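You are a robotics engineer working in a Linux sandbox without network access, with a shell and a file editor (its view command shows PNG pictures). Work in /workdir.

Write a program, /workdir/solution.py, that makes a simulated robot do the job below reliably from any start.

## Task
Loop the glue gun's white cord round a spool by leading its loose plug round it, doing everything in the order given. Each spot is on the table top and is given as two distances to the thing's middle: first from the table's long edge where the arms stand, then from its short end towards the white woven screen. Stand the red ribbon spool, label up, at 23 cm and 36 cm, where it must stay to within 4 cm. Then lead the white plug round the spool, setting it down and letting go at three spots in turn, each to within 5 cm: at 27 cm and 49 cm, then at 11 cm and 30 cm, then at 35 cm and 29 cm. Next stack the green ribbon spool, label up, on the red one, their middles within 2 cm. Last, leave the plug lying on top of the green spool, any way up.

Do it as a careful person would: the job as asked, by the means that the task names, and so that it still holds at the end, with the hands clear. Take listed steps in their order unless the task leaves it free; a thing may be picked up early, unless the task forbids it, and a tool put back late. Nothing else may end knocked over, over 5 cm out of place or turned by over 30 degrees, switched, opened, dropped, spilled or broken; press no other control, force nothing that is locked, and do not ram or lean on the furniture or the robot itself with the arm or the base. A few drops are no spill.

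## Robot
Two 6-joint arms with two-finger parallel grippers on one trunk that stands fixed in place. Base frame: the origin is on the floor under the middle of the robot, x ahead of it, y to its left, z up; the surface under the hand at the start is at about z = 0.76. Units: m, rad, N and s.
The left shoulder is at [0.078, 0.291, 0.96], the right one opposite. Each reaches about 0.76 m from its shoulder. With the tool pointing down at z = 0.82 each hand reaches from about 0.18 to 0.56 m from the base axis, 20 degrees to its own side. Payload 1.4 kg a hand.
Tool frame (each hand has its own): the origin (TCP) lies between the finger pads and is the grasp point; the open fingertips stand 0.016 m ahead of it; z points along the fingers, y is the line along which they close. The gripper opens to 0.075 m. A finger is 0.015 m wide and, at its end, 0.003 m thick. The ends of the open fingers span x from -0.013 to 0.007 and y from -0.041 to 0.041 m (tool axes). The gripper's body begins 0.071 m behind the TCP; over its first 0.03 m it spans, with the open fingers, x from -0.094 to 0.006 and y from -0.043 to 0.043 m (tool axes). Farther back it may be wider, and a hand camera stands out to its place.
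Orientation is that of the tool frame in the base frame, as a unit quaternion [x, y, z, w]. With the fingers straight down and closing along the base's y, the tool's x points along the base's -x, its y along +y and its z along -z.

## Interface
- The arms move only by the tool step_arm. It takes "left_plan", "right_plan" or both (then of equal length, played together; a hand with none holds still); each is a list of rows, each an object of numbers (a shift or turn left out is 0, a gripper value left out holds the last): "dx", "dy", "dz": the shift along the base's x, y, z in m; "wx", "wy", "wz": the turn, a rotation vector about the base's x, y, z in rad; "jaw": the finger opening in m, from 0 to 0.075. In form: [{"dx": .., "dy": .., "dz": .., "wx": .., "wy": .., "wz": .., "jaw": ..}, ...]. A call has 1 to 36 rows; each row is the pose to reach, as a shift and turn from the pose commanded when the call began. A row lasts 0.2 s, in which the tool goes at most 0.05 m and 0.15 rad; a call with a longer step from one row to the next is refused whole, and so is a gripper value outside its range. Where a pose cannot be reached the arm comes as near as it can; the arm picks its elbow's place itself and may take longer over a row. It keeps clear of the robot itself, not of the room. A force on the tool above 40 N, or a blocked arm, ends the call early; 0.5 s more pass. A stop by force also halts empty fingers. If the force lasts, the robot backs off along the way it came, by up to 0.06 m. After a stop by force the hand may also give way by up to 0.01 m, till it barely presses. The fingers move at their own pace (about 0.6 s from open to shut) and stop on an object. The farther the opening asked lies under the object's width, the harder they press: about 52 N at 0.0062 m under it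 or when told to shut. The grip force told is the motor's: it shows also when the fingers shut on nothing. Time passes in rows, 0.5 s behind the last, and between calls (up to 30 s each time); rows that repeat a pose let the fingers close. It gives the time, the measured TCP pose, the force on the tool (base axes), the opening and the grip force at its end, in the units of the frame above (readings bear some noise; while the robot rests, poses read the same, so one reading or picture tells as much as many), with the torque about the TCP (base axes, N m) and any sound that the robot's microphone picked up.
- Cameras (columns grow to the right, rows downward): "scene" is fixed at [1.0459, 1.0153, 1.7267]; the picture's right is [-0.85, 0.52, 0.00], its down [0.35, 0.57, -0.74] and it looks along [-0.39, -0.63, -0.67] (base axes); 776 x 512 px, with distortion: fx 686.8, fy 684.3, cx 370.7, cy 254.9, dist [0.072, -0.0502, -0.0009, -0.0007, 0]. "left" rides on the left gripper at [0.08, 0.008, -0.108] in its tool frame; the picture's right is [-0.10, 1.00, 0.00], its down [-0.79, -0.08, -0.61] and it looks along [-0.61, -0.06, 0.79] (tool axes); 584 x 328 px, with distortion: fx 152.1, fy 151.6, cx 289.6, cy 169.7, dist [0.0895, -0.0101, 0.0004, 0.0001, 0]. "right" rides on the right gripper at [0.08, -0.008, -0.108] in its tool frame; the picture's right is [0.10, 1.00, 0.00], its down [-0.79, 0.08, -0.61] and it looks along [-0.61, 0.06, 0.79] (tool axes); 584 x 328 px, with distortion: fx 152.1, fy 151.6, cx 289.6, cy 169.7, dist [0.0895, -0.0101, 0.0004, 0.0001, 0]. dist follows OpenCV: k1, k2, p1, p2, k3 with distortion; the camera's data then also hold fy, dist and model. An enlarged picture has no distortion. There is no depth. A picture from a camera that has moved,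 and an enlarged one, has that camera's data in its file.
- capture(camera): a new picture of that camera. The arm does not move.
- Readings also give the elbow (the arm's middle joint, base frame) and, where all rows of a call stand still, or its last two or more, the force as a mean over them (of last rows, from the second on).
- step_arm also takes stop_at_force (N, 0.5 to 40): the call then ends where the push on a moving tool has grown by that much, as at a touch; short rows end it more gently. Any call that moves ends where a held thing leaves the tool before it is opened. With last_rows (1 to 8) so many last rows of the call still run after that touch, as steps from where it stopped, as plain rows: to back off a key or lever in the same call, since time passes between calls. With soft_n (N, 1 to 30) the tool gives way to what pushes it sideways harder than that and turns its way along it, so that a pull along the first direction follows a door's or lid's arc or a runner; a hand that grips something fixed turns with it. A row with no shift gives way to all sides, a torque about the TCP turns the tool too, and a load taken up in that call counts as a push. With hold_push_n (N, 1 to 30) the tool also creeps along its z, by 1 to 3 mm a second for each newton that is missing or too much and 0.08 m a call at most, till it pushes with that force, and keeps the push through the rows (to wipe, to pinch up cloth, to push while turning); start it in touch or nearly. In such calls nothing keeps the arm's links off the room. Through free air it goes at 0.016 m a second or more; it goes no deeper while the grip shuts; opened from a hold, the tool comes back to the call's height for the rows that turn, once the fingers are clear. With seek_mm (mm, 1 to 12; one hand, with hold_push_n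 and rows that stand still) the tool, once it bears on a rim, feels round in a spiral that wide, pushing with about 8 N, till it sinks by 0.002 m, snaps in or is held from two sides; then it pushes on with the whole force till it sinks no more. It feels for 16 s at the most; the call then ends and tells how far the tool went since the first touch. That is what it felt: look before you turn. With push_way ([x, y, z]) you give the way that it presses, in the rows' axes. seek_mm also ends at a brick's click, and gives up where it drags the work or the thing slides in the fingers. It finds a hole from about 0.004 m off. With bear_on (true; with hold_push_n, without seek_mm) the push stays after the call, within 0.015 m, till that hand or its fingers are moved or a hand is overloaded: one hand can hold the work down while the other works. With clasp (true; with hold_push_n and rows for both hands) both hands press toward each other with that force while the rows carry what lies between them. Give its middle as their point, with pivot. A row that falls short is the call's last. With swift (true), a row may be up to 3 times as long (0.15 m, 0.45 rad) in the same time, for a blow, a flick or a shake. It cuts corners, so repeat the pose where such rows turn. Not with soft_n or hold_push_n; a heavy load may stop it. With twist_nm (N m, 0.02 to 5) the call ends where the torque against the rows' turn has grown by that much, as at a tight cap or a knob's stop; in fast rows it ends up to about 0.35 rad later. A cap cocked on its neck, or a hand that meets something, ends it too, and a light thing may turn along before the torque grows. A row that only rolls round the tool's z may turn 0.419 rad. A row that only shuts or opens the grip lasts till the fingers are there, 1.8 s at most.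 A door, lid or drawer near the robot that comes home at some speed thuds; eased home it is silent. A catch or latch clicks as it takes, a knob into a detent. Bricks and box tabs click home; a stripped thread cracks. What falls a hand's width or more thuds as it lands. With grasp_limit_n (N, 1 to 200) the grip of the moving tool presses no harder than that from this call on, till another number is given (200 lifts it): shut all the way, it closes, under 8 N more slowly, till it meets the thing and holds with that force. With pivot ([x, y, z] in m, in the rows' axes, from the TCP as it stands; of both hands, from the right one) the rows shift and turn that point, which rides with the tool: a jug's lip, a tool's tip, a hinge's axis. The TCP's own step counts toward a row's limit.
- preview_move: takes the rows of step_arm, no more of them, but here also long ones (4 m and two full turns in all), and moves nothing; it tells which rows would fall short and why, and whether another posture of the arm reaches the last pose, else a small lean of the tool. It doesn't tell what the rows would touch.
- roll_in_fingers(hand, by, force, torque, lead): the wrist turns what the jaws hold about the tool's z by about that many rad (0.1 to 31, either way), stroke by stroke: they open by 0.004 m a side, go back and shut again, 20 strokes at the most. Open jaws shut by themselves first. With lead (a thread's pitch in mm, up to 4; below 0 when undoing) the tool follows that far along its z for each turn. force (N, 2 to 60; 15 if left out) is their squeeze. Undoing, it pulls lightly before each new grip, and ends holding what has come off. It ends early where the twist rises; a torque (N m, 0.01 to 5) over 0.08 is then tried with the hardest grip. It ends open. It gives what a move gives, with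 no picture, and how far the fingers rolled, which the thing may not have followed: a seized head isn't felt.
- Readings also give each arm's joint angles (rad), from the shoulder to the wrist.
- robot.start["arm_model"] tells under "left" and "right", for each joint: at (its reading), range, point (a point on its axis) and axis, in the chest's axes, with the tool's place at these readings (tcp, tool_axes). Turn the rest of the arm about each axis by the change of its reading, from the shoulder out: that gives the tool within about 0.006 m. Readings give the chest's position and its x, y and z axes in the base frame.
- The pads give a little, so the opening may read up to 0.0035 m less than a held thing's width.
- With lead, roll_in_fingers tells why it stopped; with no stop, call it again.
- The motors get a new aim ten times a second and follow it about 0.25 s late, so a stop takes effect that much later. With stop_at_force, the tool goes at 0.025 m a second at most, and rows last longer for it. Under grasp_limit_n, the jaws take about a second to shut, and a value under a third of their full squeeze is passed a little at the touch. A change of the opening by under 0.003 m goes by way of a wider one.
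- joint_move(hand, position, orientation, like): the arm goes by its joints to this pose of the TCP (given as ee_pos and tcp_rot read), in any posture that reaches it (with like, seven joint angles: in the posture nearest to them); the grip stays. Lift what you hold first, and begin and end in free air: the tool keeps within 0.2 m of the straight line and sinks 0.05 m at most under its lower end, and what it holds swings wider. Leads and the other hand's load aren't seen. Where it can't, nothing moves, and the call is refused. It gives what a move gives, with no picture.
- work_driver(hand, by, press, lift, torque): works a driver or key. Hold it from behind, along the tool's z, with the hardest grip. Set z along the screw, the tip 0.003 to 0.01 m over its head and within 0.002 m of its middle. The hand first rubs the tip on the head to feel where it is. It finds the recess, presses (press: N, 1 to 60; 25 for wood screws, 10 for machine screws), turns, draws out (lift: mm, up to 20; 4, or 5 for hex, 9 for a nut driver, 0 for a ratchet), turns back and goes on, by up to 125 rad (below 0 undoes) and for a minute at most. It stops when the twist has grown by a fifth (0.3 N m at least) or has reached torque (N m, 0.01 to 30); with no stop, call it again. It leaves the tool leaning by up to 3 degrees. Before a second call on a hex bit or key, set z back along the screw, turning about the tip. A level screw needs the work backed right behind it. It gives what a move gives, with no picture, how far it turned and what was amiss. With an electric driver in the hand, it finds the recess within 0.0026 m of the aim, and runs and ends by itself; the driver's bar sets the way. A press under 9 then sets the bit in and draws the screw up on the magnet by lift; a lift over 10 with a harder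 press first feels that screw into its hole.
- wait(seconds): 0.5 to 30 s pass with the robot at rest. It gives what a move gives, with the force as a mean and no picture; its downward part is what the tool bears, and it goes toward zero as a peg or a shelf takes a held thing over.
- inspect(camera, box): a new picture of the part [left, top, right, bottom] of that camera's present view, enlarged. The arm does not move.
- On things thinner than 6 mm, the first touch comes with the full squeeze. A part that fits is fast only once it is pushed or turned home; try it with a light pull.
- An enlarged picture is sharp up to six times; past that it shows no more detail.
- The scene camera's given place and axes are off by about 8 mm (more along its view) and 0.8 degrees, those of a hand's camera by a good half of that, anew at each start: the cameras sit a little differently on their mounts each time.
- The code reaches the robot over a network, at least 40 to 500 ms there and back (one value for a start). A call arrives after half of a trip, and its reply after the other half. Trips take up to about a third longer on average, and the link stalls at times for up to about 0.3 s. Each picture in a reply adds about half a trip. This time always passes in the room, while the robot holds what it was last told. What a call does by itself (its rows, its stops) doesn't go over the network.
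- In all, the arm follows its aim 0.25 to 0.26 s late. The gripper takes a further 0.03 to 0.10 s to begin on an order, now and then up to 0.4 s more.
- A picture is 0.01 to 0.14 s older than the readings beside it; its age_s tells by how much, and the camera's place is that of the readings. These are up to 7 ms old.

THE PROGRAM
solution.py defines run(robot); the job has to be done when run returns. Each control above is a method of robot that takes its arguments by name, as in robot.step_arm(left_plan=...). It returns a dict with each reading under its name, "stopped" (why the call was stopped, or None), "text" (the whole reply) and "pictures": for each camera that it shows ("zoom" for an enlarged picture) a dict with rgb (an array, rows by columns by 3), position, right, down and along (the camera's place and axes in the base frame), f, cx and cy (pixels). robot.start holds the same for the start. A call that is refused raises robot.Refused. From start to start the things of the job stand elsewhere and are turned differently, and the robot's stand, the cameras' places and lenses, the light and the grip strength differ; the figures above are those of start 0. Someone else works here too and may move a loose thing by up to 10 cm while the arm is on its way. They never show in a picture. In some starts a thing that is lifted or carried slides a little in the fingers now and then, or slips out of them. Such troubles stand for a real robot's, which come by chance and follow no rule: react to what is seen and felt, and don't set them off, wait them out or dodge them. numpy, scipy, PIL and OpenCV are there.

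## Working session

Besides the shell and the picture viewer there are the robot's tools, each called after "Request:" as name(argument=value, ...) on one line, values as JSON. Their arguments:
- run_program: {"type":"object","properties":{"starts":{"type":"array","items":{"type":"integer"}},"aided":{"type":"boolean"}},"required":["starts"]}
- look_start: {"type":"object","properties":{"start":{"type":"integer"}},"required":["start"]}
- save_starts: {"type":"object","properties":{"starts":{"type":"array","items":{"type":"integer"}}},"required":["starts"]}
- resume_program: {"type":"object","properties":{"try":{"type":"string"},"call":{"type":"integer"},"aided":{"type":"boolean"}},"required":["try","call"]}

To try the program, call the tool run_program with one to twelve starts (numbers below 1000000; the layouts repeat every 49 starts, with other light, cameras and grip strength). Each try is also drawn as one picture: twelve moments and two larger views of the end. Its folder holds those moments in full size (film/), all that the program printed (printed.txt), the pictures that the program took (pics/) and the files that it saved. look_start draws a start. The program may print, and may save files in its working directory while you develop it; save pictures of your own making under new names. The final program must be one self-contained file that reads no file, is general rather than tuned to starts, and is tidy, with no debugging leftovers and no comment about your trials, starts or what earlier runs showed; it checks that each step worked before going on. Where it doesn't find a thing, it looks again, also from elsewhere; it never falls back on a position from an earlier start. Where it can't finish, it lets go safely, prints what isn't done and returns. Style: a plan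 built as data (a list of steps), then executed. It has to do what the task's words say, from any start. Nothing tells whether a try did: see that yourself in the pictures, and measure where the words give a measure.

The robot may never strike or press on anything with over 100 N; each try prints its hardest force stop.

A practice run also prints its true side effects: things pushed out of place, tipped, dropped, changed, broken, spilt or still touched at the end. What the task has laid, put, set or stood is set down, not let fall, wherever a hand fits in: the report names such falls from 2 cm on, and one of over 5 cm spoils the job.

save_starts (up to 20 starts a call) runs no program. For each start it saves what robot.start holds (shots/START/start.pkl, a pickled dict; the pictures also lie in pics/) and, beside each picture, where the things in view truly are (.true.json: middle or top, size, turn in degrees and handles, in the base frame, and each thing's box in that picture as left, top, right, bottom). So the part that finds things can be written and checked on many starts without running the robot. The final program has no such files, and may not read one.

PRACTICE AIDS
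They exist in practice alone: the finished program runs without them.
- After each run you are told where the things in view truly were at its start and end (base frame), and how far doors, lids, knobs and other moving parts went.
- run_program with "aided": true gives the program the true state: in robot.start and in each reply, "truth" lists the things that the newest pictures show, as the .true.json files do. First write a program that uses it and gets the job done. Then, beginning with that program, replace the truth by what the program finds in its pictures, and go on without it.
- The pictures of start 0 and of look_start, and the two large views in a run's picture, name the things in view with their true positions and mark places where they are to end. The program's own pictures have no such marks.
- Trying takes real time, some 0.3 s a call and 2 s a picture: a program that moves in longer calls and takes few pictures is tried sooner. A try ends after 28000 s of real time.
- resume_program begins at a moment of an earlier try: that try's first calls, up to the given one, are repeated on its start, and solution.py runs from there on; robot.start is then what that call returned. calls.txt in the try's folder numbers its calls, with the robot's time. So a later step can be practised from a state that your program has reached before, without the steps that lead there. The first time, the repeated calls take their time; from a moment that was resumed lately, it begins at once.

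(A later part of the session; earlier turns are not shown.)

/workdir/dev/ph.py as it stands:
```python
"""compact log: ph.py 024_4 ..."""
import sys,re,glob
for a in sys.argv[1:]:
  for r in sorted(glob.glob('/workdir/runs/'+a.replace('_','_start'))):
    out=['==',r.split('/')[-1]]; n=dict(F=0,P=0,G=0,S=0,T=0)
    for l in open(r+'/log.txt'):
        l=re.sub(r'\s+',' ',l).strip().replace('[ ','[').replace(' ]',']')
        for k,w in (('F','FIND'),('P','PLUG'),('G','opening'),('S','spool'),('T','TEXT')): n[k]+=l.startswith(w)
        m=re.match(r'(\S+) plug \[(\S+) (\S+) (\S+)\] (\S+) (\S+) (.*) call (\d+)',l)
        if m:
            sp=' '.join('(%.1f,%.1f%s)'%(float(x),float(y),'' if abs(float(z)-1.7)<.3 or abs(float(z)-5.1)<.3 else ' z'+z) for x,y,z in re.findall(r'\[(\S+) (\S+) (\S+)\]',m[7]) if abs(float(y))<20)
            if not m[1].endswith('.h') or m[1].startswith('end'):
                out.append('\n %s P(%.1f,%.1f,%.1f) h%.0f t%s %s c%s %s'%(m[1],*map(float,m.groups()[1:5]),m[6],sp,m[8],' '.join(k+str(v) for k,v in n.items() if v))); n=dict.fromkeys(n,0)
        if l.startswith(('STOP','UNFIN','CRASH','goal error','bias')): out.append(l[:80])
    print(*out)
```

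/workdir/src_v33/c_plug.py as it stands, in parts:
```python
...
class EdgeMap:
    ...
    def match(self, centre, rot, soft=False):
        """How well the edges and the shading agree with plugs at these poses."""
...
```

Request:
run_program(starts=[12345,7777,297,300,72,45678,1025,1027,34567,78901], aided=true)

```text
start 12345: the program ran to its end; ended at 563 s after 353 calls; force stops 0; side effects: none; picture: runs/034_start12345/film.png
truly, at the start (base frame, m): ribbon spool middle [0.454, -0.065, 0.777], turned 169.0 degrees; craft table far end top [0.55, 0.23, 0.76], turned 0.0 degrees; glue gun plug middle [0.539, -0.005, 0.78], turned -172.0 degrees; craft table top [0.66, -0.5, 0.76], turned 0.0 degrees; ribbon spool middle [0.369, -0.222, 0.777], turned 136.0 degrees; small wooden block middle [0.33, -0.33, 0.765], turned 0.0 degrees; small wooden block middle [0.41, -0.33, 0.765], turned 0.0 degrees; small wooden block middle [0.25, -0.33, 0.765], turned 0.0 degrees; craft adhesive tube middle [0.52, -0.23, 0.771], turned 90.0 degrees; small wooden block middle [0.45, -0.41, 0.765], turned 0.0 degrees; adhesive tube cap middle [0.582, -0.23, 0.779], turned 90.0 degrees; wooden plaque middle [0.55, -0.33, 0.767], turned 0.0 degrees; candle holder middle [0.318, -0.506, 0.822], turned 0.0 degrees; round glass plate middle [0.32, -0.51, 0.762], turned 0.0 degrees; square base board middle [0.545, -0.47, 0.766], turned 0.0 degrees; wooden slat middle [0.723, -0.13, 0.773], turned 90.0 degrees
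truly, at the end (base frame, m): ribbon spool middle [0.429, 0.08, 0.777], turned -175.0 degrees; craft table far end top [0.55, 0.23, 0.76], turned 0.0 degrees; glue gun plug middle [0.426, 0.085, 0.845], turned -172.0 degrees; craft table top [0.66, -0.5, 0.76], turned 0.0 degrees; ribbon spool middle [0.428, 0.077, 0.811], turned 177.0 degrees; candle holder middle [0.318, -0.506, 0.822], turned 0.0 degrees; round glass plate middle [0.32, -0.51, 0.762], turned 0.0 degrees; small wooden block middle [0.25, -0.33, 0.765], turned 0.0 degrees; small wooden block middle [0.33, -0.33, 0.765], turned 0.0 degrees; small wooden block middle [0.41, -0.33, 0.765], turned 0.0 degrees; small wooden block middle [0.45, -0.41, 0.765], turned 0.0 degrees; square base board middle [0.545, -0.47, 0.766], turned 0.0 degrees; wooden plaque middle [0.55, -0.33, 0.767], turned 0.0 degrees; wooden slat middle [0.237, -0.82, 0.773], turned 90.0 degrees; wooden slat middle [0.286, -0.82, 0.773], turned 90.0 degrees; craft adhesive tube middle [0.52, -0.23, 0.771], turned 90.0 degrees
truly, parts that move: front screen wing turns from 0 (shut) to 80 (open) degrees: 0 at the start, 0 to 0 on the way, 0 at the end; glue gun stand turns from 0 (shut) to 120 (open) degrees: -0 at the start, -0 to -0 on the way, -0 at the end; glue gun trigger turns from 0 (shut) to 20 (open) degrees: -0 at the start, -0 to -0 on the way, -0 at the end; loaded glue stick slides from 0 (shut) to 134 (open) mm: 0 at the start, 0 to 0 on the way, 0 at the end; glue gun switch slides from 0 (shut) to 9 (open) mm: 9 at the start, 9 to 9 on the way, 9 at the end

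start 7777: the program ran to its end; ended at 723 s after 419 calls; force stops 0; side effects: none; picture: runs/034_start7777/film.png
truly, at the start (base frame, m): ribbon spool middle [0.608, -0.104, 0.777], turned 130.0 degrees; craft table far end top [0.6, 0.23, 0.76], turned 0.0 degrees; glue gun plug middle [0.704, -0.02, 0.78], turned -109.0 degrees; craft table top [0.71, -0.5, 0.76], turned 0.0 degrees; ribbon spool middle [0.397, -0.202, 0.777], turned -167.0 degrees; candle holder middle [0.368, -0.506, 0.822], turned 0.0 degrees; round glass plate middle [0.37, -0.51, 0.762], turned 0.0 degrees; small wooden block middle [0.3, -0.33, 0.765], turned 0.0 degrees; small wooden block middle [0.38, -0.33, 0.765], turned 0.0 degrees; small wooden block middle [0.46, -0.33, 0.765], turned 0.0 degrees; small wooden block middle [0.5, -0.41, 0.765], turned 0.0 degrees; square base board middle [0.595, -0.47, 0.766], turned 0.0 degrees; wooden slat middle [0.287, -0.82, 0.773], turned 90.0 degrees; wooden slat middle [0.336, -0.82, 0.773], turned 90.0 degrees; wooden slat middle [0.387, -0.82, 0.773], turned 90.0 degrees; wooden plaque middle [0.6, -0.33, 0.767], turned 0.0 degrees
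truly, at the end (base frame, m): ribbon spool middle [0.484, 0.099, 0.777], turned 158.0 degrees; craft table far end top [0.6, 0.23, 0.76], turned 0.0 degrees; glue gun plug middle [0.49, 0.1, 0.847], turned -103.0 degrees; craft table top [0.71, -0.5, 0.76], turned 0.0 degrees; ribbon spool middle [0.49, 0.098, 0.811], turned -125.0 degrees; candle holder middle [0.368, -0.506, 0.822], turned 0.0 degrees; small wooden block middle [0.3, -0.33, 0.765], turned 0.0 degrees; round glass plate middle [0.37, -0.51, 0.762], turned 0.0 degrees; small wooden block middle [0.38, -0.33, 0.765], turned 0.0 degrees; small wooden block middle [0.46, -0.33, 0.765], turned 0.0 degrees; small wooden block middle [0.5, -0.41, 0.765], turned 0.0 degrees; front screen wing middle [0.044, 0.812, 0.847], turned to 0.0 degrees (shut 0.0, open 80.0); wooden slat middle [0.287, -0.82, 0.773], turned 90.0 degrees; square base board middle [0.595, -0.47, 0.766], turned 0.0 degrees; wooden slat middle [0.336, -0.82, 0.773], turned 90.0 degrees
truly, parts that move: glue gun stand turns from 0 (shut) to 120 (open) degrees: -0 at the start, -0 to -0 on the way, -0 at the end; glue gun trigger turns from 0 (shut) to 20 (open) degrees: -0 at the start, -0 to -0 on the way, -0 at the end; loaded glue stick slides from 0 (shut) to 134 (open) mm: 0 at the start, 0 to 0 on the way, 0 at the end; front screen wing turns from 0 (shut) to 80 (open) degrees: 0 at the start, 0 to 0 on the way, 0 at the end

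start 297: the program ran to its end; ended at 655 s after 352 calls; force stops 0; side effects: none; picture: runs/034_start297/film.png
truly, at the start (base frame, m): ribbon spool middle [0.52, -0.109, 0.777], turned -33.0 degrees; craft table far end top [0.6, 0.18, 0.76], turned 0.0 degrees; glue gun plug middle [0.61, -0.086, 0.78], turned -109.0 degrees; craft table top [0.71, -0.55, 0.76], turned 0.0 degrees; ribbon spool middle [0.326, -0.176, 0.777], turned 144.0 degrees; small wooden block middle [0.3, -0.38, 0.765], turned 0.0 degrees; small wooden block middle [0.38, -0.38, 0.765], turned 0.0 degrees; small wooden block middle [0.46, -0.38, 0.765], turned 0.0 degrees; craft adhesive tube middle [0.57, -0.28, 0.771], turned 90.0 degrees; adhesive tube cap middle [0.632, -0.28, 0.779], turned 90.0 degrees; small wooden block middle [0.5, -0.46, 0.765], turned 0.0 degrees; wooden plaque middle [0.6, -0.38, 0.767], turned 0.0 degrees; candle holder middle [0.368, -0.556, 0.822], turned 0.0 degrees
truly, at the end (base frame, m): ribbon spool middle [0.482, 0.043, 0.777], turned -17.0 degrees; craft table far end top [0.6, 0.18, 0.76], turned 0.0 degrees; glue gun plug middle [0.503, 0.039, 0.845], turned -106.0 degrees; craft table top [0.71, -0.55, 0.76], turned 0.0 degrees; ribbon spool middle [0.488, 0.041, 0.811], turned 170.0 degrees; candle holder middle [0.368, -0.556, 0.822], turned 0.0 degrees; small wooden block middle [0.3, -0.38, 0.765], turned 0.0 degrees; small wooden block middle [0.38, -0.38, 0.765], turned 0.0 degrees; round glass plate middle [0.37, -0.56, 0.762], turned 0.0 degrees; small wooden block middle [0.46, -0.38, 0.765], turned 0.0 degrees; small wooden block middle [0.5, -0.46, 0.765], turned 0.0 degrees; front screen wing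 middle [0.044, 0.762, 0.847], turned to 0.0 degrees (shut 0.0, open 80.0); square base board middle [0.595, -0.52, 0.766], turned 0.0 degrees; craft adhesive tube middle [0.57, -0.28, 0.771], turned 90.0 degrees; wooden plaque middle [0.6, -0.38, 0.767], turned 0.0 degrees
truly, parts that move: front screen wing turns from 0 (shut) to 80 (open) degrees: 0 at the start, 0 to 0 on the way, 0 at the end; glue gun stand turns from 0 (shut) to 120 (open) degrees: -0 at the start, -0 to -0 on the way, -0 at the end; glue gun trigger turns from 0 (shut) to 20 (open) degrees: -0 at the start, -0 to -0 on the way, -0 at the end; loaded glue stick slides from 0 (shut) to 134 (open) mm: 0 at the start, 0 to 0 on the way, 0 at the end; glue gun switch slides from 0 (shut) to 9 (open) mm: 9 at the start, 9 to 9 on the way, 9 at the end

start 300: the program ran to its end; ended at 682 s after 379 calls; force stops 0; side effects: none; picture: runs/034_start300/film.png
truly, at the start (base frame, m): ribbon spool middle [0.446, -0.087, 0.777], turned 147.0 degrees; craft table far end top [0.55, 0.28, 0.76], turned 0.0 degrees; glue gun plug middle [0.634, -0.002, 0.78], turned -72.0 degrees; craft table top [0.66, -0.45, 0.76], turned 0.0 degrees; ribbon spool middle [0.305, -0.163, 0.777], turned 79.0 degrees; candle holder middle [0.318, -0.456, 0.822], turned 0.0 degrees; round glass plate middle [0.32, -0.46, 0.762], turned 0.0 degrees; small wooden block middle [0.25, -0.28, 0.765], turned 0.0 degrees; small wooden block middle [0.33, -0.28, 0.765], turned 0.0 degrees; small wooden block middle [0.45, -0.36, 0.765], turned 0.0 degrees; small wooden block middle [0.41, -0.28, 0.765], turned 0.0 degrees; square base board middle [0.545, -0.42, 0.766], turned 0.0 degrees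; wooden slat middle [0.286, -0.77, 0.773], turned 90.0 degrees; wooden slat middle [0.237, -0.77, 0.773], turned 90.0 degrees; wooden slat middle [0.337, -0.77, 0.773], turned 90.0 degrees; paint brush middle [0.562, -0.55, 0.767], turned -17.0 degrees
truly, at the end (base frame, m): ribbon spool middle [0.432, 0.154, 0.777], turned 155.0 degrees; craft table far end top [0.55, 0.28, 0.76], turned 0.0 degrees; glue gun plug middle [0.445, 0.162, 0.849], turned 0.0 degrees; craft table top [0.66, -0.45, 0.76], turned 0.0 degrees; ribbon spool middle [0.434, 0.16, 0.811], turned 111.0 degrees; candle holder middle [0.318, -0.456, 0.822], turned 0.0 degrees; round glass plate middle [0.32, -0.46, 0.762], turned 0.0 degrees; small wooden block middle [0.25, -0.28, 0.765], turned 0.0 degrees; small wooden block middle [0.33, -0.28, 0.765], turned 0.0 degrees; small wooden block middle [0.45, -0.36, 0.765], turned 0.0 degrees; small wooden block middle [0.41, -0.28, 0.765], turned 0.0 degrees; wooden slat middle [0.237, -0.77, 0.773], turned 90.0 degrees; wooden slat middle [0.286, -0.77, 0.773], turned 90.0 degrees; wooden slat middle [0.337, -0.77, 0.773], turned 90.0 degrees; square base board middle [0.545, -0.42, 0.766], turned 0.0 degrees; paint brush middle [0.562, -0.55, 0.767], turned -17.0 degrees
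truly, parts that move: glue gun stand turns from 0 (shut) to 120 (open) degrees: -0 at the start, -0 to -0 on the way, -0 at the end; loaded glue stick slides from 0 (shut) to 134 (open) mm: 0 at the start, 0 to 0 on the way, 0 at the end; glue gun trigger turns from 0 (shut) to 20 (open) degrees: -0 at the start, -0 to -0 on the way, -0 at the end

start 72: the program ran to its end; ended at 568 s after 374 calls; force stops 0; side effects: none; picture: runs/034_start72/film.png
truly, at the start (base frame, m): ribbon spool middle [0.57, -0.011, 0.777], turned 100.0 degrees; craft table far end top [0.6, 0.28, 0.76], turned 0.0 degrees; glue gun plug middle [0.71, 0.029, 0.78], turned -123.0 degrees; craft table top [0.71, -0.45, 0.76], turned 0.0 degrees; ribbon spool middle [0.371, -0.102, 0.777], turned 173.0 degrees; small wooden block middle [0.3, -0.28, 0.765], turned 0.0 degrees; small wooden block middle [0.38, -0.28, 0.765], turned 0.0 degrees; small wooden block middle [0.46, -0.28, 0.765], turned 0.0 degrees; craft adhesive tube middle [0.57, -0.18, 0.771], turned 90.0 degrees; adhesive tube cap middle [0.632, -0.18, 0.779], turned 90.0 degrees; small wooden block middle [0.5, -0.36, 0.765], turned 0.0 degrees; wooden plaque middle [0.6, -0.28, 0.767], turned 0.0 degrees; candle holder middle [0.368, -0.456, 0.822], turned 0.0 degrees; round glass plate middle [0.37, -0.46, 0.762], turned 0.0 degrees
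truly, at the end (base frame, m): ribbon spool middle [0.484, 0.124, 0.777], turned 107.0 degrees; craft table far end top [0.6, 0.28, 0.76], turned 0.0 degrees; glue gun plug middle [0.494, 0.124, 0.847], turned -112.0 degrees; craft table top [0.71, -0.45, 0.76], turned 0.0 degrees; ribbon spool middle [0.485, 0.124, 0.811], turned -158.0 degrees; candle holder middle [0.368, -0.456, 0.822], turned 0.0 degrees; round glass plate middle [0.37, -0.46, 0.762], turned 0.0 degrees; small wooden block middle [0.3, -0.28, 0.765], turned 0.0 degrees; small wooden block middle [0.38, -0.28, 0.765], turned 0.0 degrees; small wooden block middle [0.46, -0.28, 0.765], turned 0.0 degrees; small wooden block middle [0.5, -0.36, 0.765], turned 0.0 degrees; wooden slat middle [0.287, -0.77, 0.773], turned 90.0 degrees; wooden slat middle [0.336, -0.77, 0.773], turned 90.0 degrees; wooden slat middle [0.387, -0.77, 0.773], turned 90.0 degrees; square base board middle [0.595, -0.42, 0.766], turned 0.0 degrees
truly, parts that move: loaded glue stick slides from 0 (shut) to 134 (open) mm: 0 at the start, 0 to 0 on the way, 0 at the end; glue gun stand turns from 0 (shut) to 120 (open) degrees: -0 at the start, -0 to -0 on the way, -0 at the end; glue gun trigger turns from 0 (shut) to 20 (open) degrees: -0 at the start, -0 to -0 on the way, -0 at the end

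start 45678: the program ran to its end; ended at 642 s after 399 calls; force stops 0; side effects: none; picture: runs/034_start45678/film.png
truly, at the start (base frame, m): ribbon spool middle [0.467, -0.124, 0.777], turned 130.0 degrees; craft table far end top [0.5, 0.18, 0.76], turned 0.0 degrees; glue gun plug middle [0.614, -0.102, 0.78], turned -78.0 degrees; craft table top [0.61, -0.55, 0.76], turned 0.0 degrees; ribbon spool middle [0.331, -0.146, 0.777], turned 69.0 degrees; craft adhesive tube middle [0.47, -0.28, 0.771], turned 90.0 degrees; small wooden block middle [0.36, -0.38, 0.765], turned 0.0 degrees; small wooden block middle [0.28, -0.38, 0.765], turned 0.0 degrees; adhesive tube cap middle [0.532, -0.28, 0.779], turned 90.0 degrees; small wooden block middle [0.2, -0.38, 0.765], turned 0.0 degrees; wooden plaque middle [0.5, -0.38, 0.767], turned 0.0 degrees; small wooden block middle [0.4, -0.46, 0.765], turned 0.0 degrees; candle holder middle [0.268, -0.556, 0.822], turned 0.0 degrees; wooden slat middle [0.673, -0.18, 0.773], turned 90.0 degrees; square base board middle [0.495, -0.52, 0.766], turned 0.0 degrees; round glass plate middle [0.27, -0.56, 0.762], turned 0.0 degrees
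truly, at the end (base frame, m): ribbon spool middle [0.392, 0.03, 0.777], turned 148.0 degrees; craft table far end top [0.5, 0.18, 0.76], turned 0.0 degrees; glue gun plug middle [0.399, 0.037, 0.85], turned 6.0 degrees; craft table top [0.61, -0.55, 0.76], turned 0.0 degrees; ribbon spool middle [0.39, 0.031, 0.811], turned 100.0 degrees; candle holder middle [0.268, -0.556, 0.822], turned 0.0 degrees; small wooden block middle [0.2, -0.38, 0.765], turned 0.0 degrees; small wooden block middle [0.28, -0.38, 0.765], turned 0.0 degrees; round glass plate middle [0.27, -0.56, 0.762], turned 0.0 degrees; small wooden block middle [0.36, -0.38, 0.765], turned 0.0 degrees; small wooden block middle [0.4, -0.46, 0.765], turned 0.0 degrees; square base board middle [0.495, -0.52, 0.766], turned 0.0 degrees; wooden plaque middle [0.5, -0.38, 0.767], turned 0.0 degrees; craft adhesive tube middle [0.47, -0.28, 0.771], turned 90.0 degrees; adhesive tube cap middle [0.532, -0.28, 0.779], turned 90.0 degrees; paint brush middle [0.512, -0.65, 0.767], turned -17.0 degrees
truly, parts that move: glue gun stand turns from 0 (shut) to 120 (open) degrees: -0 at the start, -0 to -0 on the way, 0 at the end; glue gun trigger turns from 0 (shut) to 20 (open) degrees: -0 at the start, -0 to -0 on the way, -0 at the end; loaded glue stick slides from 0 (shut) to 134 (open) mm: 0 at the start, 0 to 0 on the way, 0 at the end; glue gun switch slides from 0 (shut) to 9 (open) mm: 9 at the start, 9 to 9 on the way, 9 at the end; front screen wing turns from 0 (shut) to 80 (open) degrees: 0 at the start, 0 to 0 on the way, 0 at the end

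start 1025: the program ran to its end; ended at 630 s after 362 calls; force stops 0; side effects: none; picture: runs/034_start1025/film.png
truly, at the start (base frame, m): ribbon spool middle [0.455, -0.03, 0.777], turned 78.0 degrees; craft table far end top [0.55, 0.28, 0.76], turned 0.0 degrees; glue gun plug middle [0.61, -0.012, 0.78], turned -23.0 degrees; craft table top [0.66, -0.45, 0.76], turned 0.0 degrees; ribbon spool middle [0.308, -0.087, 0.777], turned -103.0 degrees; small wooden block middle [0.33, -0.28, 0.765], turned 0.0 degrees; small wooden block middle [0.25, -0.28, 0.765], turned 0.0 degrees; small wooden block middle [0.41, -0.28, 0.765], turned 0.0 degrees; craft adhesive tube middle [0.52, -0.18, 0.771], turned 90.0 degrees; small wooden block middle [0.45, -0.36, 0.765], turned 0.0 degrees; adhesive tube cap middle [0.582, -0.18, 0.779], turned 90.0 degrees; wooden plaque middle [0.55, -0.28, 0.767], turned 0.0 degrees; candle holder middle [0.318, -0.456, 0.822], turned 0.0 degrees; round glass plate middle [0.32, -0.46, 0.762], turned 0.0 degrees; square base board middle [0.545, -0.42, 0.766], turned 0.0 degrees
truly, at the end (base frame, m): ribbon spool middle [0.419, 0.129, 0.777], turned 92.0 degrees; craft table far end top [0.55, 0.28, 0.76], turned 0.0 degrees; glue gun plug middle [0.425, 0.127, 0.844], turned -45.0 degrees; craft table top [0.66, -0.45, 0.76], turned 0.0 degrees; ribbon spool middle [0.422, 0.126, 0.811], turned -72.0 degrees; candle holder middle [0.318, -0.456, 0.822], turned 0.0 degrees; round glass plate middle [0.32, -0.46, 0.762], turned 0.0 degrees; small wooden block middle [0.25, -0.28, 0.765], turned 0.0 degrees; small wooden block middle [0.33, -0.28, 0.765], turned 0.0 degrees; small wooden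 block middle [0.45, -0.36, 0.765], turned 0.0 degrees; small wooden block middle [0.41, -0.28, 0.765], turned 0.0 degrees; wooden slat middle [0.237, -0.77, 0.773], turned 90.0 degrees; square base board middle [0.545, -0.42, 0.766], turned 0.0 degrees; wooden slat middle [0.286, -0.77, 0.773], turned 90.0 degrees; wooden slat middle [0.337, -0.77, 0.773], turned 90.0 degrees; paint brush middle [0.562, -0.55, 0.767], turned -17.0 degrees
truly, parts that move: glue gun stand turns from 0 (shut) to 120 (open) degrees: -0 at the start, -0 to -0 on the way, -0 at the end; loaded glue stick slides from 0 (shut) to 134 (open) mm: 0 at the start, 0 to 0 on the way, 0 at the end; glue gun trigger turns from 0 (shut) to 20 (open) degrees: -0 at the start, -0 to -0 on the way, -0 at the end; glue gun switch slides from 0 (shut) to 9 (open) mm: 9 at the start, 9 to 9 on the way, 9 at the end

start 1027: the program ran to its end; ended at 779 s after 476 calls; force stops 0; side effects: none; picture: runs/034_start1027/film.png
truly, at the start (base frame, m): ribbon spool middle [0.496, -0.083, 0.777], turned -98.0 degrees; craft table far end top [0.6, 0.23, 0.76], turned 0.0 degrees; glue gun plug middle [0.591, -0.055, 0.78], turned -149.0 degrees; craft table top [0.71, -0.5, 0.76], turned 0.0 degrees; ribbon spool middle [0.35, -0.197, 0.777], turned -174.0 degrees; small wooden block middle [0.3, -0.33, 0.765], turned 0.0 degrees; small wooden block middle [0.38, -0.33, 0.765], turned 0.0 degrees; small wooden block middle [0.46, -0.33, 0.765], turned 0.0 degrees; craft adhesive tube middle [0.57, -0.23, 0.771], turned 90.0 degrees; candle holder middle [0.368, -0.506, 0.822], turned 0.0 degrees; small wooden block middle [0.5, -0.41, 0.765], turned 0.0 degrees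; adhesive tube cap middle [0.632, -0.23, 0.779], turned 90.0 degrees; wooden plaque middle [0.6, -0.33, 0.767], turned 0.0 degrees; round glass plate middle [0.37, -0.51, 0.762], turned 0.0 degrees
truly, at the end (base frame, m): ribbon spool middle [0.475, 0.105, 0.777], turned -82.0 degrees; craft table far end top [0.6, 0.23, 0.76], turned 0.0 degrees; glue gun plug middle [0.492, 0.111, 0.844], turned -152.0 degrees; craft table top [0.71, -0.5, 0.76], turned 0.0 degrees; ribbon spool middle [0.481, 0.106, 0.811], turned -144.0 degrees; candle holder middle [0.368, -0.506, 0.822], turned 0.0 degrees; small wooden block middle [0.3, -0.33, 0.765], turned 0.0 degrees; round glass plate middle [0.37, -0.51, 0.762], turned 0.0 degrees; small wooden block middle [0.38, -0.33, 0.765], turned 0.0 degrees; small wooden block middle [0.46, -0.33, 0.765], turned 0.0 degrees; small wooden block middle [0.5, -0.41, 0.765], turned 0.0 degrees; wooden slat middle [0.287, -0.82, 0.773], turned 90.0 degrees; front screen wing middle [0.044, 0.812, 0.847], turned to 0.0 degrees (shut 0.0, open 80.0); wooden slat middle [0.336, -0.82, 0.773], turned 90.0 degrees; square base board middle [0.595, -0.47, 0.766], turned 0.0 degrees
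truly, parts that move: front screen wing turns from 0 (shut) to 80 (open) degrees: 0 at the start, 0 to 0 on the way, 0 at the end; loaded glue stick slides from 0 (shut) to 134 (open) mm: 0 at the start, 0 to 0 on the way, 0 at the end; glue gun stand turns from 0 (shut) to 120 (open) degrees: -0 at the start, -0 to -0 on the way, -0 at the end; glue gun trigger turns from 0 (shut) to 20 (open) degrees: -0 at the start, -0 to -0 on the way, -0 at the end

start 34567: the program ran to its end; ended at 689 s after 416 calls; force stops 0; side effects: none; picture: runs/034_start34567/film.png
truly, at the start (base frame, m): ribbon spool middle [0.491, -0.063, 0.777], turned 71.0 degrees; craft table far end top [0.5, 0.23, 0.76], turned 0.0 degrees; glue gun plug middle [0.577, -0.016, 0.78], turned 112.0 degrees; craft table top [0.61, -0.5, 0.76], turned 0.0 degrees; ribbon spool middle [0.311, -0.229, 0.777], turned 146.0 degrees; craft adhesive tube middle [0.47, -0.23, 0.771], turned 90.0 degrees; small wooden block middle [0.36, -0.33, 0.765], turned 0.0 degrees; small wooden block middle [0.28, -0.33, 0.765], turned 0.0 degrees; adhesive tube cap middle [0.532, -0.23, 0.779], turned 90.0 degrees; wooden plaque middle [0.5, -0.33, 0.767], turned 0.0 degrees; small wooden block middle [0.2, -0.33, 0.765], turned 0.0 degrees; small wooden block middle [0.4, -0.41, 0.765], turned 0.0 degrees; candle holder middle [0.268, -0.506, 0.822], turned 0.0 degrees; square base board middle [0.495, -0.47, 0.766], turned 0.0 degrees; wooden slat middle [0.673, -0.13, 0.773], turned 90.0 degrees; round glass plate middle [0.27, -0.51, 0.762], turned 0.0 degrees
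truly, at the end (base frame, m): ribbon spool middle [0.386, 0.088, 0.777], turned 95.0 degrees; craft table far end top [0.5, 0.23, 0.76], turned 0.0 degrees; glue gun plug middle [0.38, 0.096, 0.845], turned 122.0 degrees; craft table top [0.61, -0.5, 0.76], turned 0.0 degrees; ribbon spool middle [0.385, 0.09, 0.811], turned 153.0 degrees; candle holder middle [0.268, -0.506, 0.822], turned 0.0 degrees; round glass plate middle [0.27, -0.51, 0.762], turned 0.0 degrees; small wooden block middle [0.2, -0.33, 0.765], turned 0.0 degrees; small wooden block middle [0.28, -0.33, 0.765], turned 0.0 degrees; small wooden block middle [0.36, -0.33, 0.765], turned 0.0 degrees; small wooden block middle [0.4, -0.41, 0.765], turned 0.0 degrees; square base board middle [0.495, -0.47, 0.766], turned 0.0 degrees; wooden plaque middle [0.5, -0.33, 0.767], turned 0.0 degrees; craft adhesive tube middle [0.47, -0.23, 0.771], turned 90.0 degrees; paint brush middle [0.512, -0.6, 0.767], turned -17.0 degrees; stir stick middle [0.488, -0.678, 0.761], turned 14.0 degrees
truly, parts that move: glue gun stand turns from 0 (shut) to 120 (open) degrees: -0 at the start, -0 to -0 on the way, -0 at the end; glue gun trigger turns from 0 (shut) to 20 (open) degrees: -0 at the start, -0 to -0 on the way, -0 at the end; loaded glue stick slides from 0 (shut) to 134 (open) mm: 0 at the start, 0 to 0 on the way, 0 at the end; glue gun switch slides from 0 (shut) to 9 (open) mm: 9 at the start, 9 to 9 on the way, 9 at the end

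start 78901: the program ran to its end; ended at 641 s after 374 calls; force stops 0; side effects: none; picture: runs/034_start78901/film.png
truly, at the start (base frame, m): ribbon spool middle [0.509, -0.083, 0.777], turned -88.0 degrees; craft table far end top [0.6, 0.18, 0.76], turned 0.0 degrees; glue gun plug middle [0.611, -0.067, 0.78], turned 5.0 degrees; craft table top [0.71, -0.55, 0.76], turned 0.0 degrees; ribbon spool middle [0.34, -0.191, 0.777], turned -47.0 degrees; small wooden block middle [0.3, -0.38, 0.765], turned 0.0 degrees; small wooden block middle [0.38, -0.38, 0.765], turned 0.0 degrees; small wooden block middle [0.46, -0.38, 0.765], turned 0.0 degrees; craft adhesive tube middle [0.57, -0.28, 0.771], turned 90.0 degrees; adhesive tube cap middle [0.632, -0.28, 0.779], turned 90.0 degrees; small wooden block middle [0.5, -0.46, 0.765], turned 0.0 degrees; wooden plaque middle [0.6, -0.38, 0.767], turned 0.0 degrees; candle holder middle [0.368, -0.556, 0.822], turned 0.0 degrees; round glass plate middle [0.37, -0.56, 0.762], turned 0.0 degrees
truly, at the end (base frame, m): ribbon spool middle [0.47, 0.047, 0.777], turned -75.0 degrees; craft table far end top [0.6, 0.18, 0.76], turned 0.0 degrees; glue gun plug middle [0.478, 0.047, 0.843], turned -29.0 degrees; craft table top [0.71, -0.55, 0.76], turned 0.0 degrees; ribbon spool middle [0.471, 0.04, 0.811], turned -25.0 degrees; candle holder middle [0.368, -0.556, 0.822], turned 0.0 degrees; small wooden block middle [0.3, -0.38, 0.765], turned 0.0 degrees; small wooden block middle [0.38, -0.38, 0.765], turned 0.0 degrees; round glass plate middle [0.37, -0.56, 0.762], turned 0.0 degrees; small wooden block middle [0.46, -0.38, 0.765], turned 0.0 degrees; small wooden block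 middle [0.5, -0.46, 0.765], turned 0.0 degrees; front screen wing middle [0.044, 0.762, 0.847], turned to 0.0 degrees (shut 0.0, open 80.0)
truly, parts that move: front screen wing turns from 0 (shut) to 80 (open) degrees: 0 at the start, 0 to 0 on the way, 0 at the end; glue gun stand turns from 0 (shut) to 120 (open) degrees: -0 at the start, -0 to -0 on the way, -0 at the end; glue gun trigger turns from 0 (shut) to 20 (open) degrees: -0 at the start, -0 to -0 on the way, -0 at the end; loaded glue stick slides from 0 (shut) to 134 (open) mm: 0 at the start, 0 to 0 on the way, 0 at the end; glue gun switch slides from 0 (shut) to 9 (open) mm: 9 at the start, 9 to 9 on the way, 9 at the end
```

```bash
cd /workdir; python3 dev/push.py '034_*'; python3 dev/ph.py 034_7777 034_1027 034_34567
```

```text
034_1025   L45 h  67 red1.6 |s1 x1 m1.4 t11              |s2 x1 m1.4 t 9              |s3 x1 m0.3 t30              |end x1 red1.6 st0.4 top0.3 z8.4
034_1027   L47 h -59 red1.5 |s1 x1 m1.0 t16              |s2 x1 m1.7 t14              |s3 x2 m5.0 t59              |end x2 red1.6 st0.6 top1.2 z8.4
034_12345  L46 h -82 red1.0 |s1 x1 m2.8 t 4              |s2 x1 m1.7 t 1              |s3 x1 m0.6 t 1              |end x1 red1.0 st0.3 top0.8 z8.5
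034_297    L 3 h -19 red0.3 |s1 x1 m0.6 t10              |s2 x1 m1.3 t 8              |s3 x1 m0.4 t 1              |end x1 red0.4 st0.6 top1.5 z8.5
034_300    L 6 h  18 red0.6 |s1 x1 m0.8 t61              |s2 x1 m2.4 t90 R(1.7,0.5)   |s3 x1 m1.6 t76              |end x1 red1.4 st0.6 top1.1 z8.9
034_34567  L22 h-164 red0.6 |s1 x1 m1.6 t 2              |s2 x2 m0.9 t17              |s3 x1 m0.9 t 0              |end x1 red0.6 st0.2 top0.8 z8.5
034_45678  L10 h  12 red1.3 |s1 x1 m3.5 t65              |s2 x1 m2.4 t90              |s3 x2 m2.4 t76              |end x1 red1.6 st0.2 top1.1 z9.
034_72     L23 h -33 red1.2 |s1 x1 m2.5 t10              |s2 x1 m1.4 t 5 R(0.9,-0.5)  |s3 x1 m1.6 t 7              |end x1 red1.6 st0.1 top0.9 z8.7
034_7777   L35 h -19 red1.5 |s1 x1 m1.4 t13              |s2 x1 m2.2 t 3 R(1.3,-0.3)  |s3 x2 m1.5 t 1              |end x1 red1.0 st0.6 top0.2 z8.7
034_78901  L11 h  95 red0.6 |s1 x1 m1.5 t 1              |s2 x1 m1.4 t 3              |s3 x1 m1.8 t 4              |end x1 red1.2 st0.7 top1.0 z8.3
== 034_start7777 goal error [-0.2 1.1 0.] bias [0.0032 -0.0096 0.] [-0.0032 0.0096 0.] 
 red P(22.4,-11.0,2.0) h-19 t0 (0.2,1.5) c105 F2 P2 G3 S15 
 s1 P(2.6,-12.8,2.0) h-4 t13 (0.2,1.5) c158 F2 P2 G1 
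 s2 P(-13.3,7.8,2.0) h-27 t3 (1.5,1.2) c209 F2 P2 G1 
 s3 P(12.9,5.8,2.0) h-31 t1 (1.5,1.2) c297 F2 P2 G2 
 stacked P(12.9,5.8,2.0) h-31 t1 (0.3,0.9) (0.8,0.8) c356 G2 S10 
 end.h P(0.0,1.2,8.8) h-13 t4 (0.4,0.9) (1.0,0.8) c397 G1 S1 
 end P(1.0,1.0,8.7) h-13 t25 (0.4,0.9) (1.0,0.8) c419 F2 P2 S3
== 034_start1027 goal error [-0.1 1.3 0.] bias [0. 0.0027 0.] [-0. -0.0027 0.] 
 red P(11.1,-14.5,2.0) h-59 t2 (-0.5,1.4) c113 F1 P1 G3 S15 
 s1 P(3.5,-12.1,2.0) h-47 t16 (-0.5,1.5) c172 F3 P3 G1 
 s2 P(-12.3,7.7,2.0) h-67 t14 (-0.5,1.5) c215 F1 P1 G1 
 s3 P(11.7,12.0,1.9) h-93 t59 (-0.5,1.5) c306 F2 P2 G2 STOP step_arm stopped in row 7 (left hand): the held thing left the tool; the co STOP step_arm stopped in row 1 (left hand): the held thing left the tool; the co 
 stacked P(11.7,12.0,1.9) h-93 t59 (-0.5,1.5) (0.1,1.6) c373 G2 S18 
 end.h P(0.3,4.8,8.5) h-112 t85 (-0.4,1.5) (0.2,1.6) c413 G1 S1 
 end.h P(0.5,3.2,8.8) h-66 t11 (-0.5,1.5) (0.1,1.6) c454 F2 P2 G1 S3 
 end P(1.2,2.1,8.4) h-62 t42 (-0.5,1.5) (0.1,1.6) c476 F2 P2 S3
== 034_start34567 goal error [0.3 0.4 0.] bias [0.002 -0.0105 0.] [-0.002 0.0105 0.] 
 red P(21.7,-10.7,2.0) h-164 t9 (0.6,-0.1) c109 F2 P2 G3 S15 T1 
 s1 P(2.4,-13.1,2.0) h-144 t2 (0.6,-0.1) c157 F2 P2 G1 
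 s2 P(-12.6,5.3,2.0) h-171 t17 (0.6,-0.1) c253 F3 P3 G2 
 s3 P(12.8,7.5,2.0) h-170 t0 (0.6,-0.1) c297 F1 P1 G1 
 stacked P(12.8,7.5,2.0) h-170 t0 (0.5,-0.1) (0.4,0.1) c355 G2 S15 
 end.h P(0.2,0.7,9.0) h-165 t3 (0.6,-0.2) (0.5,-0.0) c394 G1 S1 
 end P(0.0,0.6,8.5) h-148 t44 (0.6,-0.2) (0.5,-0.0) c416 F2 P2 S3
```

```bash
cd /workdir; sed -n '/STEP lead the plug to the third/,/STEP stack/p' runs/034_start1027/log.txt | cut -c1-170; for r in runs/034* runs/033* runs/032* runs/029*; do python3 - $r <<'E'
import sys,re,numpy as np
L=open(sys.argv[1]+'/log.txt').read().split('\n'); G=dict(s1=(4,-13),s2=(-12,6),s3=(12,7)); miss=None; out=[]
for l in L:
    l=re.sub(r'\s+',' ',l).strip().replace('[ ','[').replace(' ]',']')
    if l.startswith('miss'): miss=np.array(l[6:-1].split()[:2],float)*100
    m=re.match(r'(s[123]) plug \[(\S+) (\S+) (\S+)\] (\S+) (\S+)',l)
    if m:
        t=np.array(G[m[1]])-[float(m[2]),float(m[3])]; out.append('%.1f/%.1f/e%.1f'%(np.hypot(*miss),np.hypot(*t),np.hypot(*(t-miss))))
print(sys.argv[1][5:].replace('start',''),*out,end=' ; ')
E
done
```

```text
STEP lead the plug to the third spot call 215
  plan left 0.3818 [-46.  -0.  -0.   9.]
  plan right 6.6757 [ 69. -29. -34. -43.]
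   TRACK 0.47 [-11.7   6.6   2.5] -65/-12/3 el28 | [-12.3   7.7   2. ] -67.0 14 i 50 call 218
  down -0.0021 -0.0165 r 0.3301 [11.4  2.   3.2  3.7  4.1  1.1  0.5  0.5  0.4]
   TRACK 0.41 [-12.3   6.4   3.1] -71/-5/2 el2 | [-12.3   7.7   2. ] -67.0 14 i 51 call 230
  opening 0.0299 [-0.0034  0.0012 -0.0026] level 0.0008
   INHAND grip [0.8 0.2 0.1] -65.0 14 0.0299 i 52
   WAY 0 l [-12.5   6.7  21.9] off [ 0.1 -0.   0.7] 1 0.0299
   WAY 1 l [-12.3   9.6  22. ] off [ 0.1 -0.1  0.6] 1 0.0299
   WAY 2 l [-0.3 16.6 20.4] off [ 0.3 -0.1  0.2] 1 0.0299
   WAY 3 l [13.6 10.6 14.4] off [ 0.3 -0.1  0.1] 0 0.0299
   WAY 4 l [12.9  8.9  4.4] off [-0.   0.   0.1] 0 0.0294
   INHAND over [ 0.9  0.2 -0.1] -68.0 9 0.0294 i 53
  down -0.0018 -0.0148 r 0.5611 [13.9  2.5  1.2  0.5  4.4  4.   4.2  0.9  0.5]
   HELD [13.4  8.8  2.7] 0.029
s3.h plug [13.4  9.5  2. ] -68.0 8 [-0.5  1.5  1.7] [ 1.2 29.4  1.7] call 251 t 405.6
   FIND 0.65 [13.3  5.2  2.8] -66/-26/54 el57 | [13.3  6.6  1.9] -96.0 56 i 55 call 257
     heights 11.0 6.0 4.0 miss 0.0002 [0.6444 0.8502]
   PLUG 0.75 [13.6  5.4  2.4] -66/-26/54 el60 | [13.3  6.6  1.9] -96.0 56 i 56 call 260
  miss [-0.0164  0.0288 -0.    ]
  plan left 0.32 [-46.  -0.  -0.  -0.]
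  plan right 10.9083 [ 69. -23.  34. -52.]
   TRACK 0.29 [13.1  5.4  2.4] -73/-25/52 el29 | [13.3  6.6  1.9] -96.0 56 i 57 call 263
  down -0.0023 -0.0191 r 0.5759 [11.5  4.9  2.5  2.1  4.4  2.5  1.4  0.5  0.4]
   TRACK 0.09 [13.1  4.1  2.5] -62/-20/53 el5 | [13.3  6.6  1.9] -96.0 56 i 58 call 276
  opening 0.0216 [-0.0053 -0.005  -0.0009] level 0.0028
   INHAND grip [ 2.4  1.1 -1.2] -106.0 84 0.0216 i 59
   WAY 0 l [13.2  5.   5.6] off [0.4 0.1 0.4] 1 0.0216
   WAY 1 l [10.2 11.   3.5] off [ 0.2 -0.   0.8] 1 0.0216
   WAY 2 l [11.2  9.6  4.7] off [ 0.1 -0.1 -0.4] 0 0.0216
   INHAND over [ 2.3  1.1 -1.3] -111.0 86 0.0216 i 60
  down -0.0022 -0.0153 r 0.5443 [11.4  4.9  3.5  2.3  4.4  2.9  0.   0.5]
   HELD [11.7  9.4  2.4] 0.021
s3.h plug [11.8 12.1  1.6] -115.0 87 [-0.5  1.5  1.7] [ 1.2 29.4  1.7] call 296 t 475.1
   FIND 0.64 [11.9 10.1  1.5] -64/-20/50 el71 | [11.7 12.   1.9] -93.0 59 i 62 call 302
     heights 11.0 -9.0 1.0 miss 0.0027 [0.6388 0.8413]
   PLUG 0.74 [11.8 10.8  2.4] -63/-23/54 el63 | [11.7 12.   1.9] -93.0 59 i 63 call 305
  miss [ 0.0011 -0.0259 -0.    ]
s3 plug [11.7 12.   1.9] -93.0 59 [-0.5  1.5  1.7] [ 1.2 29.4  1.7] call 306 t 496.9
STEP stack the green spool on the red one call 306
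034_1025 0.7/1.4/e2.1 1.0/1.4/e2.0 1.8/0.3/e1.9 ; 034_1027 2.1/1.0/e3.1 0.5/1.7/e2.2 2.6/5.0/e2.4 ; 034_12345 1.6/2.8/e1.2 0.9/1.7/e0.8 0.9/0.6/e0.5 ; 034_297 1.5/0.6/e1.4 0.8/1.3/e0.9 2.2/0.4/e1.8 ; 034_300 1.0/0.8/e0.3 1.8/2.4/e0.7 2.3/1.6/e0.8 ; 034_34567 1.7/1.6/e0.4 0.8/0.9/e0.6 0.6/0.9/e0.5 ; 034_45678 1.5/3.5/e2.1 2.0/2.4/e2.8 1.9/2.4/e0.4 ; 034_72 1.6/2.5/e1.2 0.7/1.4/e1.3 1.8/1.6/e0.8 ; 034_7777 0.8/1.4/e2.0 1.3/2.2/e1.3 2.0/1.5/e0.7 ; 034_78901 2.5/1.5/e1.1 1.1/1.4/e0.4 1.3/1.8/e1.6 ; 033_1025 0.7/1.4/e2.1 1.4/1.1/e2.0 1.4/0.5/e1.9 ; 033_1027 1.7/1.6/e3.0 0.6/2.2/e2.2 2.0/1.3/e2.1 ; 033_12345 1.5/2.8/e1.3 0.8/1.2/e0.3 0.7/1.0/e0.4 ; 033_23456 1.0/3.1/e2.2 0.8/0.1/e0.9 1.4/1.5/e2.3 ; 033_34567 1.3/1.3/e0.4 1.9/2.1/e0.8 0.7/0.8/e0.3 ; 033_45678 2.1/4.1/e2.1 1.8/2.8/e2.8 2.1/1.7/e0.3 ; 033_5000 1.0/0.3/e1.0 0.2/1.2/e1.0 2.1/1.3/e1.2 ; 033_67890 1.3/1.6/e0.9 0.3/0.9/e0.6 0.8/1.2/e0.6 ; 033_7777 1.0/1.4/e2.1 1.3/0.7/e0.7 2.2/1.2/e1.4 ; 033_78901 1.5/1.6/e0.5 2.0/2.0/e0.3 0.8/1.3/e1.7 ; 033_89012 0.8/0.9/e0.9 0.8/0.8/e0.1 1.6/1.8/e0.2 ; 033_997 1.7/1.5/e0.4 0.9/2.0/e1.2 1.9/2.0/e1.4 ; 032_297 1.6/0.6/e1.6 1.4/1.6/e0.9 2.3/0.6/e1.9 ; 032_300 0.5/0.6/e0.3 1.6/2.2/e0.8 1.7/1.9/e0.7 ; 032_302 1.5/1.3/e0.8 1.4/2.1/e1.6 1.5/1.2/e0.7 ; 032_314 1.8/3.2/e1.7 0.5/0.7/e0.2 1.0/0.8/e0.9 ; 032_323 0.9/1.7/e0.9 1.0/1.3/e1.0 0.3/2.0/e2.1 ; 032_325 0.8/1.4/e0.7 1.1/1.9/e1.0 0.9/3.2/e2.4 ; 032_328 1.2/3.6/e2.5 1.0/0.6/e1.4 1.6/1.3/e2.4 ; 032_330 0.6/1.8/e1.7 0.7/1.6/e1.2 2.3/1.9/e1.9 ; 032_332 0.6/1.0/e1.6 0.4/1.9/e1.8 0.4/1.9/e2.3 ; 032_334 0.9/0.9/e0.3 0.5/2.2/e2.2 2.4/1.2/e2.8 ; 032_336 1.4/2.1/e1.1 0.5/0.6/e1.1 0.4/1.6/e1.2 ; 032_338 0.7/1.0/e0.3 0.5/2.1/e2.6 1.1/2.6/e1.5 ; 029_1 0.2/1.3/e1.2 1.1/1.0/e0.2 1.9/1.2/e1.6 ; 029_115 1.6/1.7/e0.1 1.5/3.0/e1.4 1.7/1.5/e0.3 ; 029_5 1.1/2.7/e1.6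 1.6/1.1/e0.5 1.0/1.3/e1.3 ; 029_59 1.9/3.9/e2.1 1.3/1.7/e2.6 1.0/0.6/e0.4 ; 029_65 0.9/1.3/e1.1 1.5/1.3/e0.2 0.8/0.9/e0.8 ; 029_66 1.9/1.6/e0.6 1.4/2.3/e1.1 1.6/1.7/e0.8 ; 029_7 0.7/1.6/e1.9 1.1/1.7/e0.9 1.5/3.1/e2.0 ; 029_72 1.4/2.4/e1.2 0.4/1.2/e1.2 1.3/2.0/e0.9 ; 029_76 1.5/2.3/e1.0 0.8/1.2/e1.1 0.7/1.0/e0.5 ; 029_82 2.2/0.8/e2.8 0.6/0.8/e1.2 1.3/1.9/e2.5 ; 
```

```bash
cd /workdir; cat > dev/mean.py <<'E'
import sys,re,glob,numpy as np
G=dict(s1=(4,-13),s2=(-12,6),s3=(12,7)); T={k:[] for k in G}; E={k:[] for k in G}; F={k:[] for k in G}; GE=[]; RE=[]
for a in sys.argv[1:]:
  for r in sorted(glob.glob('/workdir/runs/'+a.replace('_','_start'))):
    misses=[]
    for l in open(r+'/log.txt'):
        l=re.sub(r'\s+',' ',l).strip().replace('[ ','[').replace(' ]',']')
        if l.startswith('goal error'): GE.append(np.array(l[12:-1].split()[:2],float))
        if l.startswith('miss'): misses.append(np.array(l[6:-1].split()[:2],float)*100)
        m=re.match(r'(s[123]) plug \[(\S+) (\S+) (\S+)\] (\S+) (\S+)',l)
        if m:
            t=[float(m[2]),float(m[3])]-np.array(G[m[1]]); T[m[1]].append(t); E[m[1]].append(t+misses[-1]); F[m[1]].append(-misses[0]); misses=[]
np.set_printoptions(precision=2,suppress=True)
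print('goal error',np.mean(GE,0),np.std(GE,0))
for k in G:
    print(k,len(T[k]),'true',np.mean(T[k],0),np.std(T[k],0),'true-believed',np.mean(E[k],0),np.std(E[k],0),'first believed',np.median(F[k],0),np.percentile(F[k],[16,84],axis=0).ravel(), 'corr w goal',[round(np.corrcoef(np.array(E[k])[:,i],np.array(GE)[:len(E[k]),i])[0,1],2) for i in (0,1)])
E
python3 dev/mean.py '029_*' '032_*' '033_*' '034_*'; python3 dev/mean.py '034_*'
```

```text
goal error [-0.35  0.08] [0.5  0.56]
s1 44 true [-0.53 -0.61] [1.34 1.23] true-believed [-0.49 -0.03] [0.96 1.11] first believed [ 0.37 -0.8 ] [-0.93 -1.62  1.52 -0.09] corr w goal [np.float64(0.47), np.float64(0.84)]
s2 44 true [-0.83 -0.15] [1.02 1.02] true-believed [-0.47 -0.39] [0.59 1.09] first believed [-0.34  0.33] [-1.02 -0.5   0.62  0.88] corr w goal [np.float64(0.76), np.float64(0.67)]
s3 44 true [0.15 0.16] [1.19 1.24] true-believed [-0.56 -0.13] [0.89 1.06] first believed [1.03 0.44] [ 0.26 -0.23  2.35  1.17] corr w goal [np.float64(0.8), np.float64(0.68)]
goal error [-0.28  0.19] [0.43 0.6 ]
s1 10 true [-0.27 -0.75] [1.39 1.09] true-believed [-0.42  0.16] [1.14 1.19] first believed [ 0.47 -1.  ] [-1.04 -1.68  0.89  0.04] corr w goal [np.float64(0.65), np.float64(0.87)]
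s2 10 true [-0.84 -0.44] [0.91 1.15] true-believed [-0.44 -0.47] [0.34 1.3 ] first believed [-0.41  0.08] [-1.1  -0.49  1.13  0.75] corr w goal [np.float64(0.72), np.float64(0.87)]
s3 10 true [0.13 0.55] [1.2  1.58] true-believed [-0.57  0.07] [0.62 1.03] first believed [1.7  0.29] [ 0.47 -0.66  2.72  0.86] corr w goal [np.float64(0.74), np.float64(0.68)]
```

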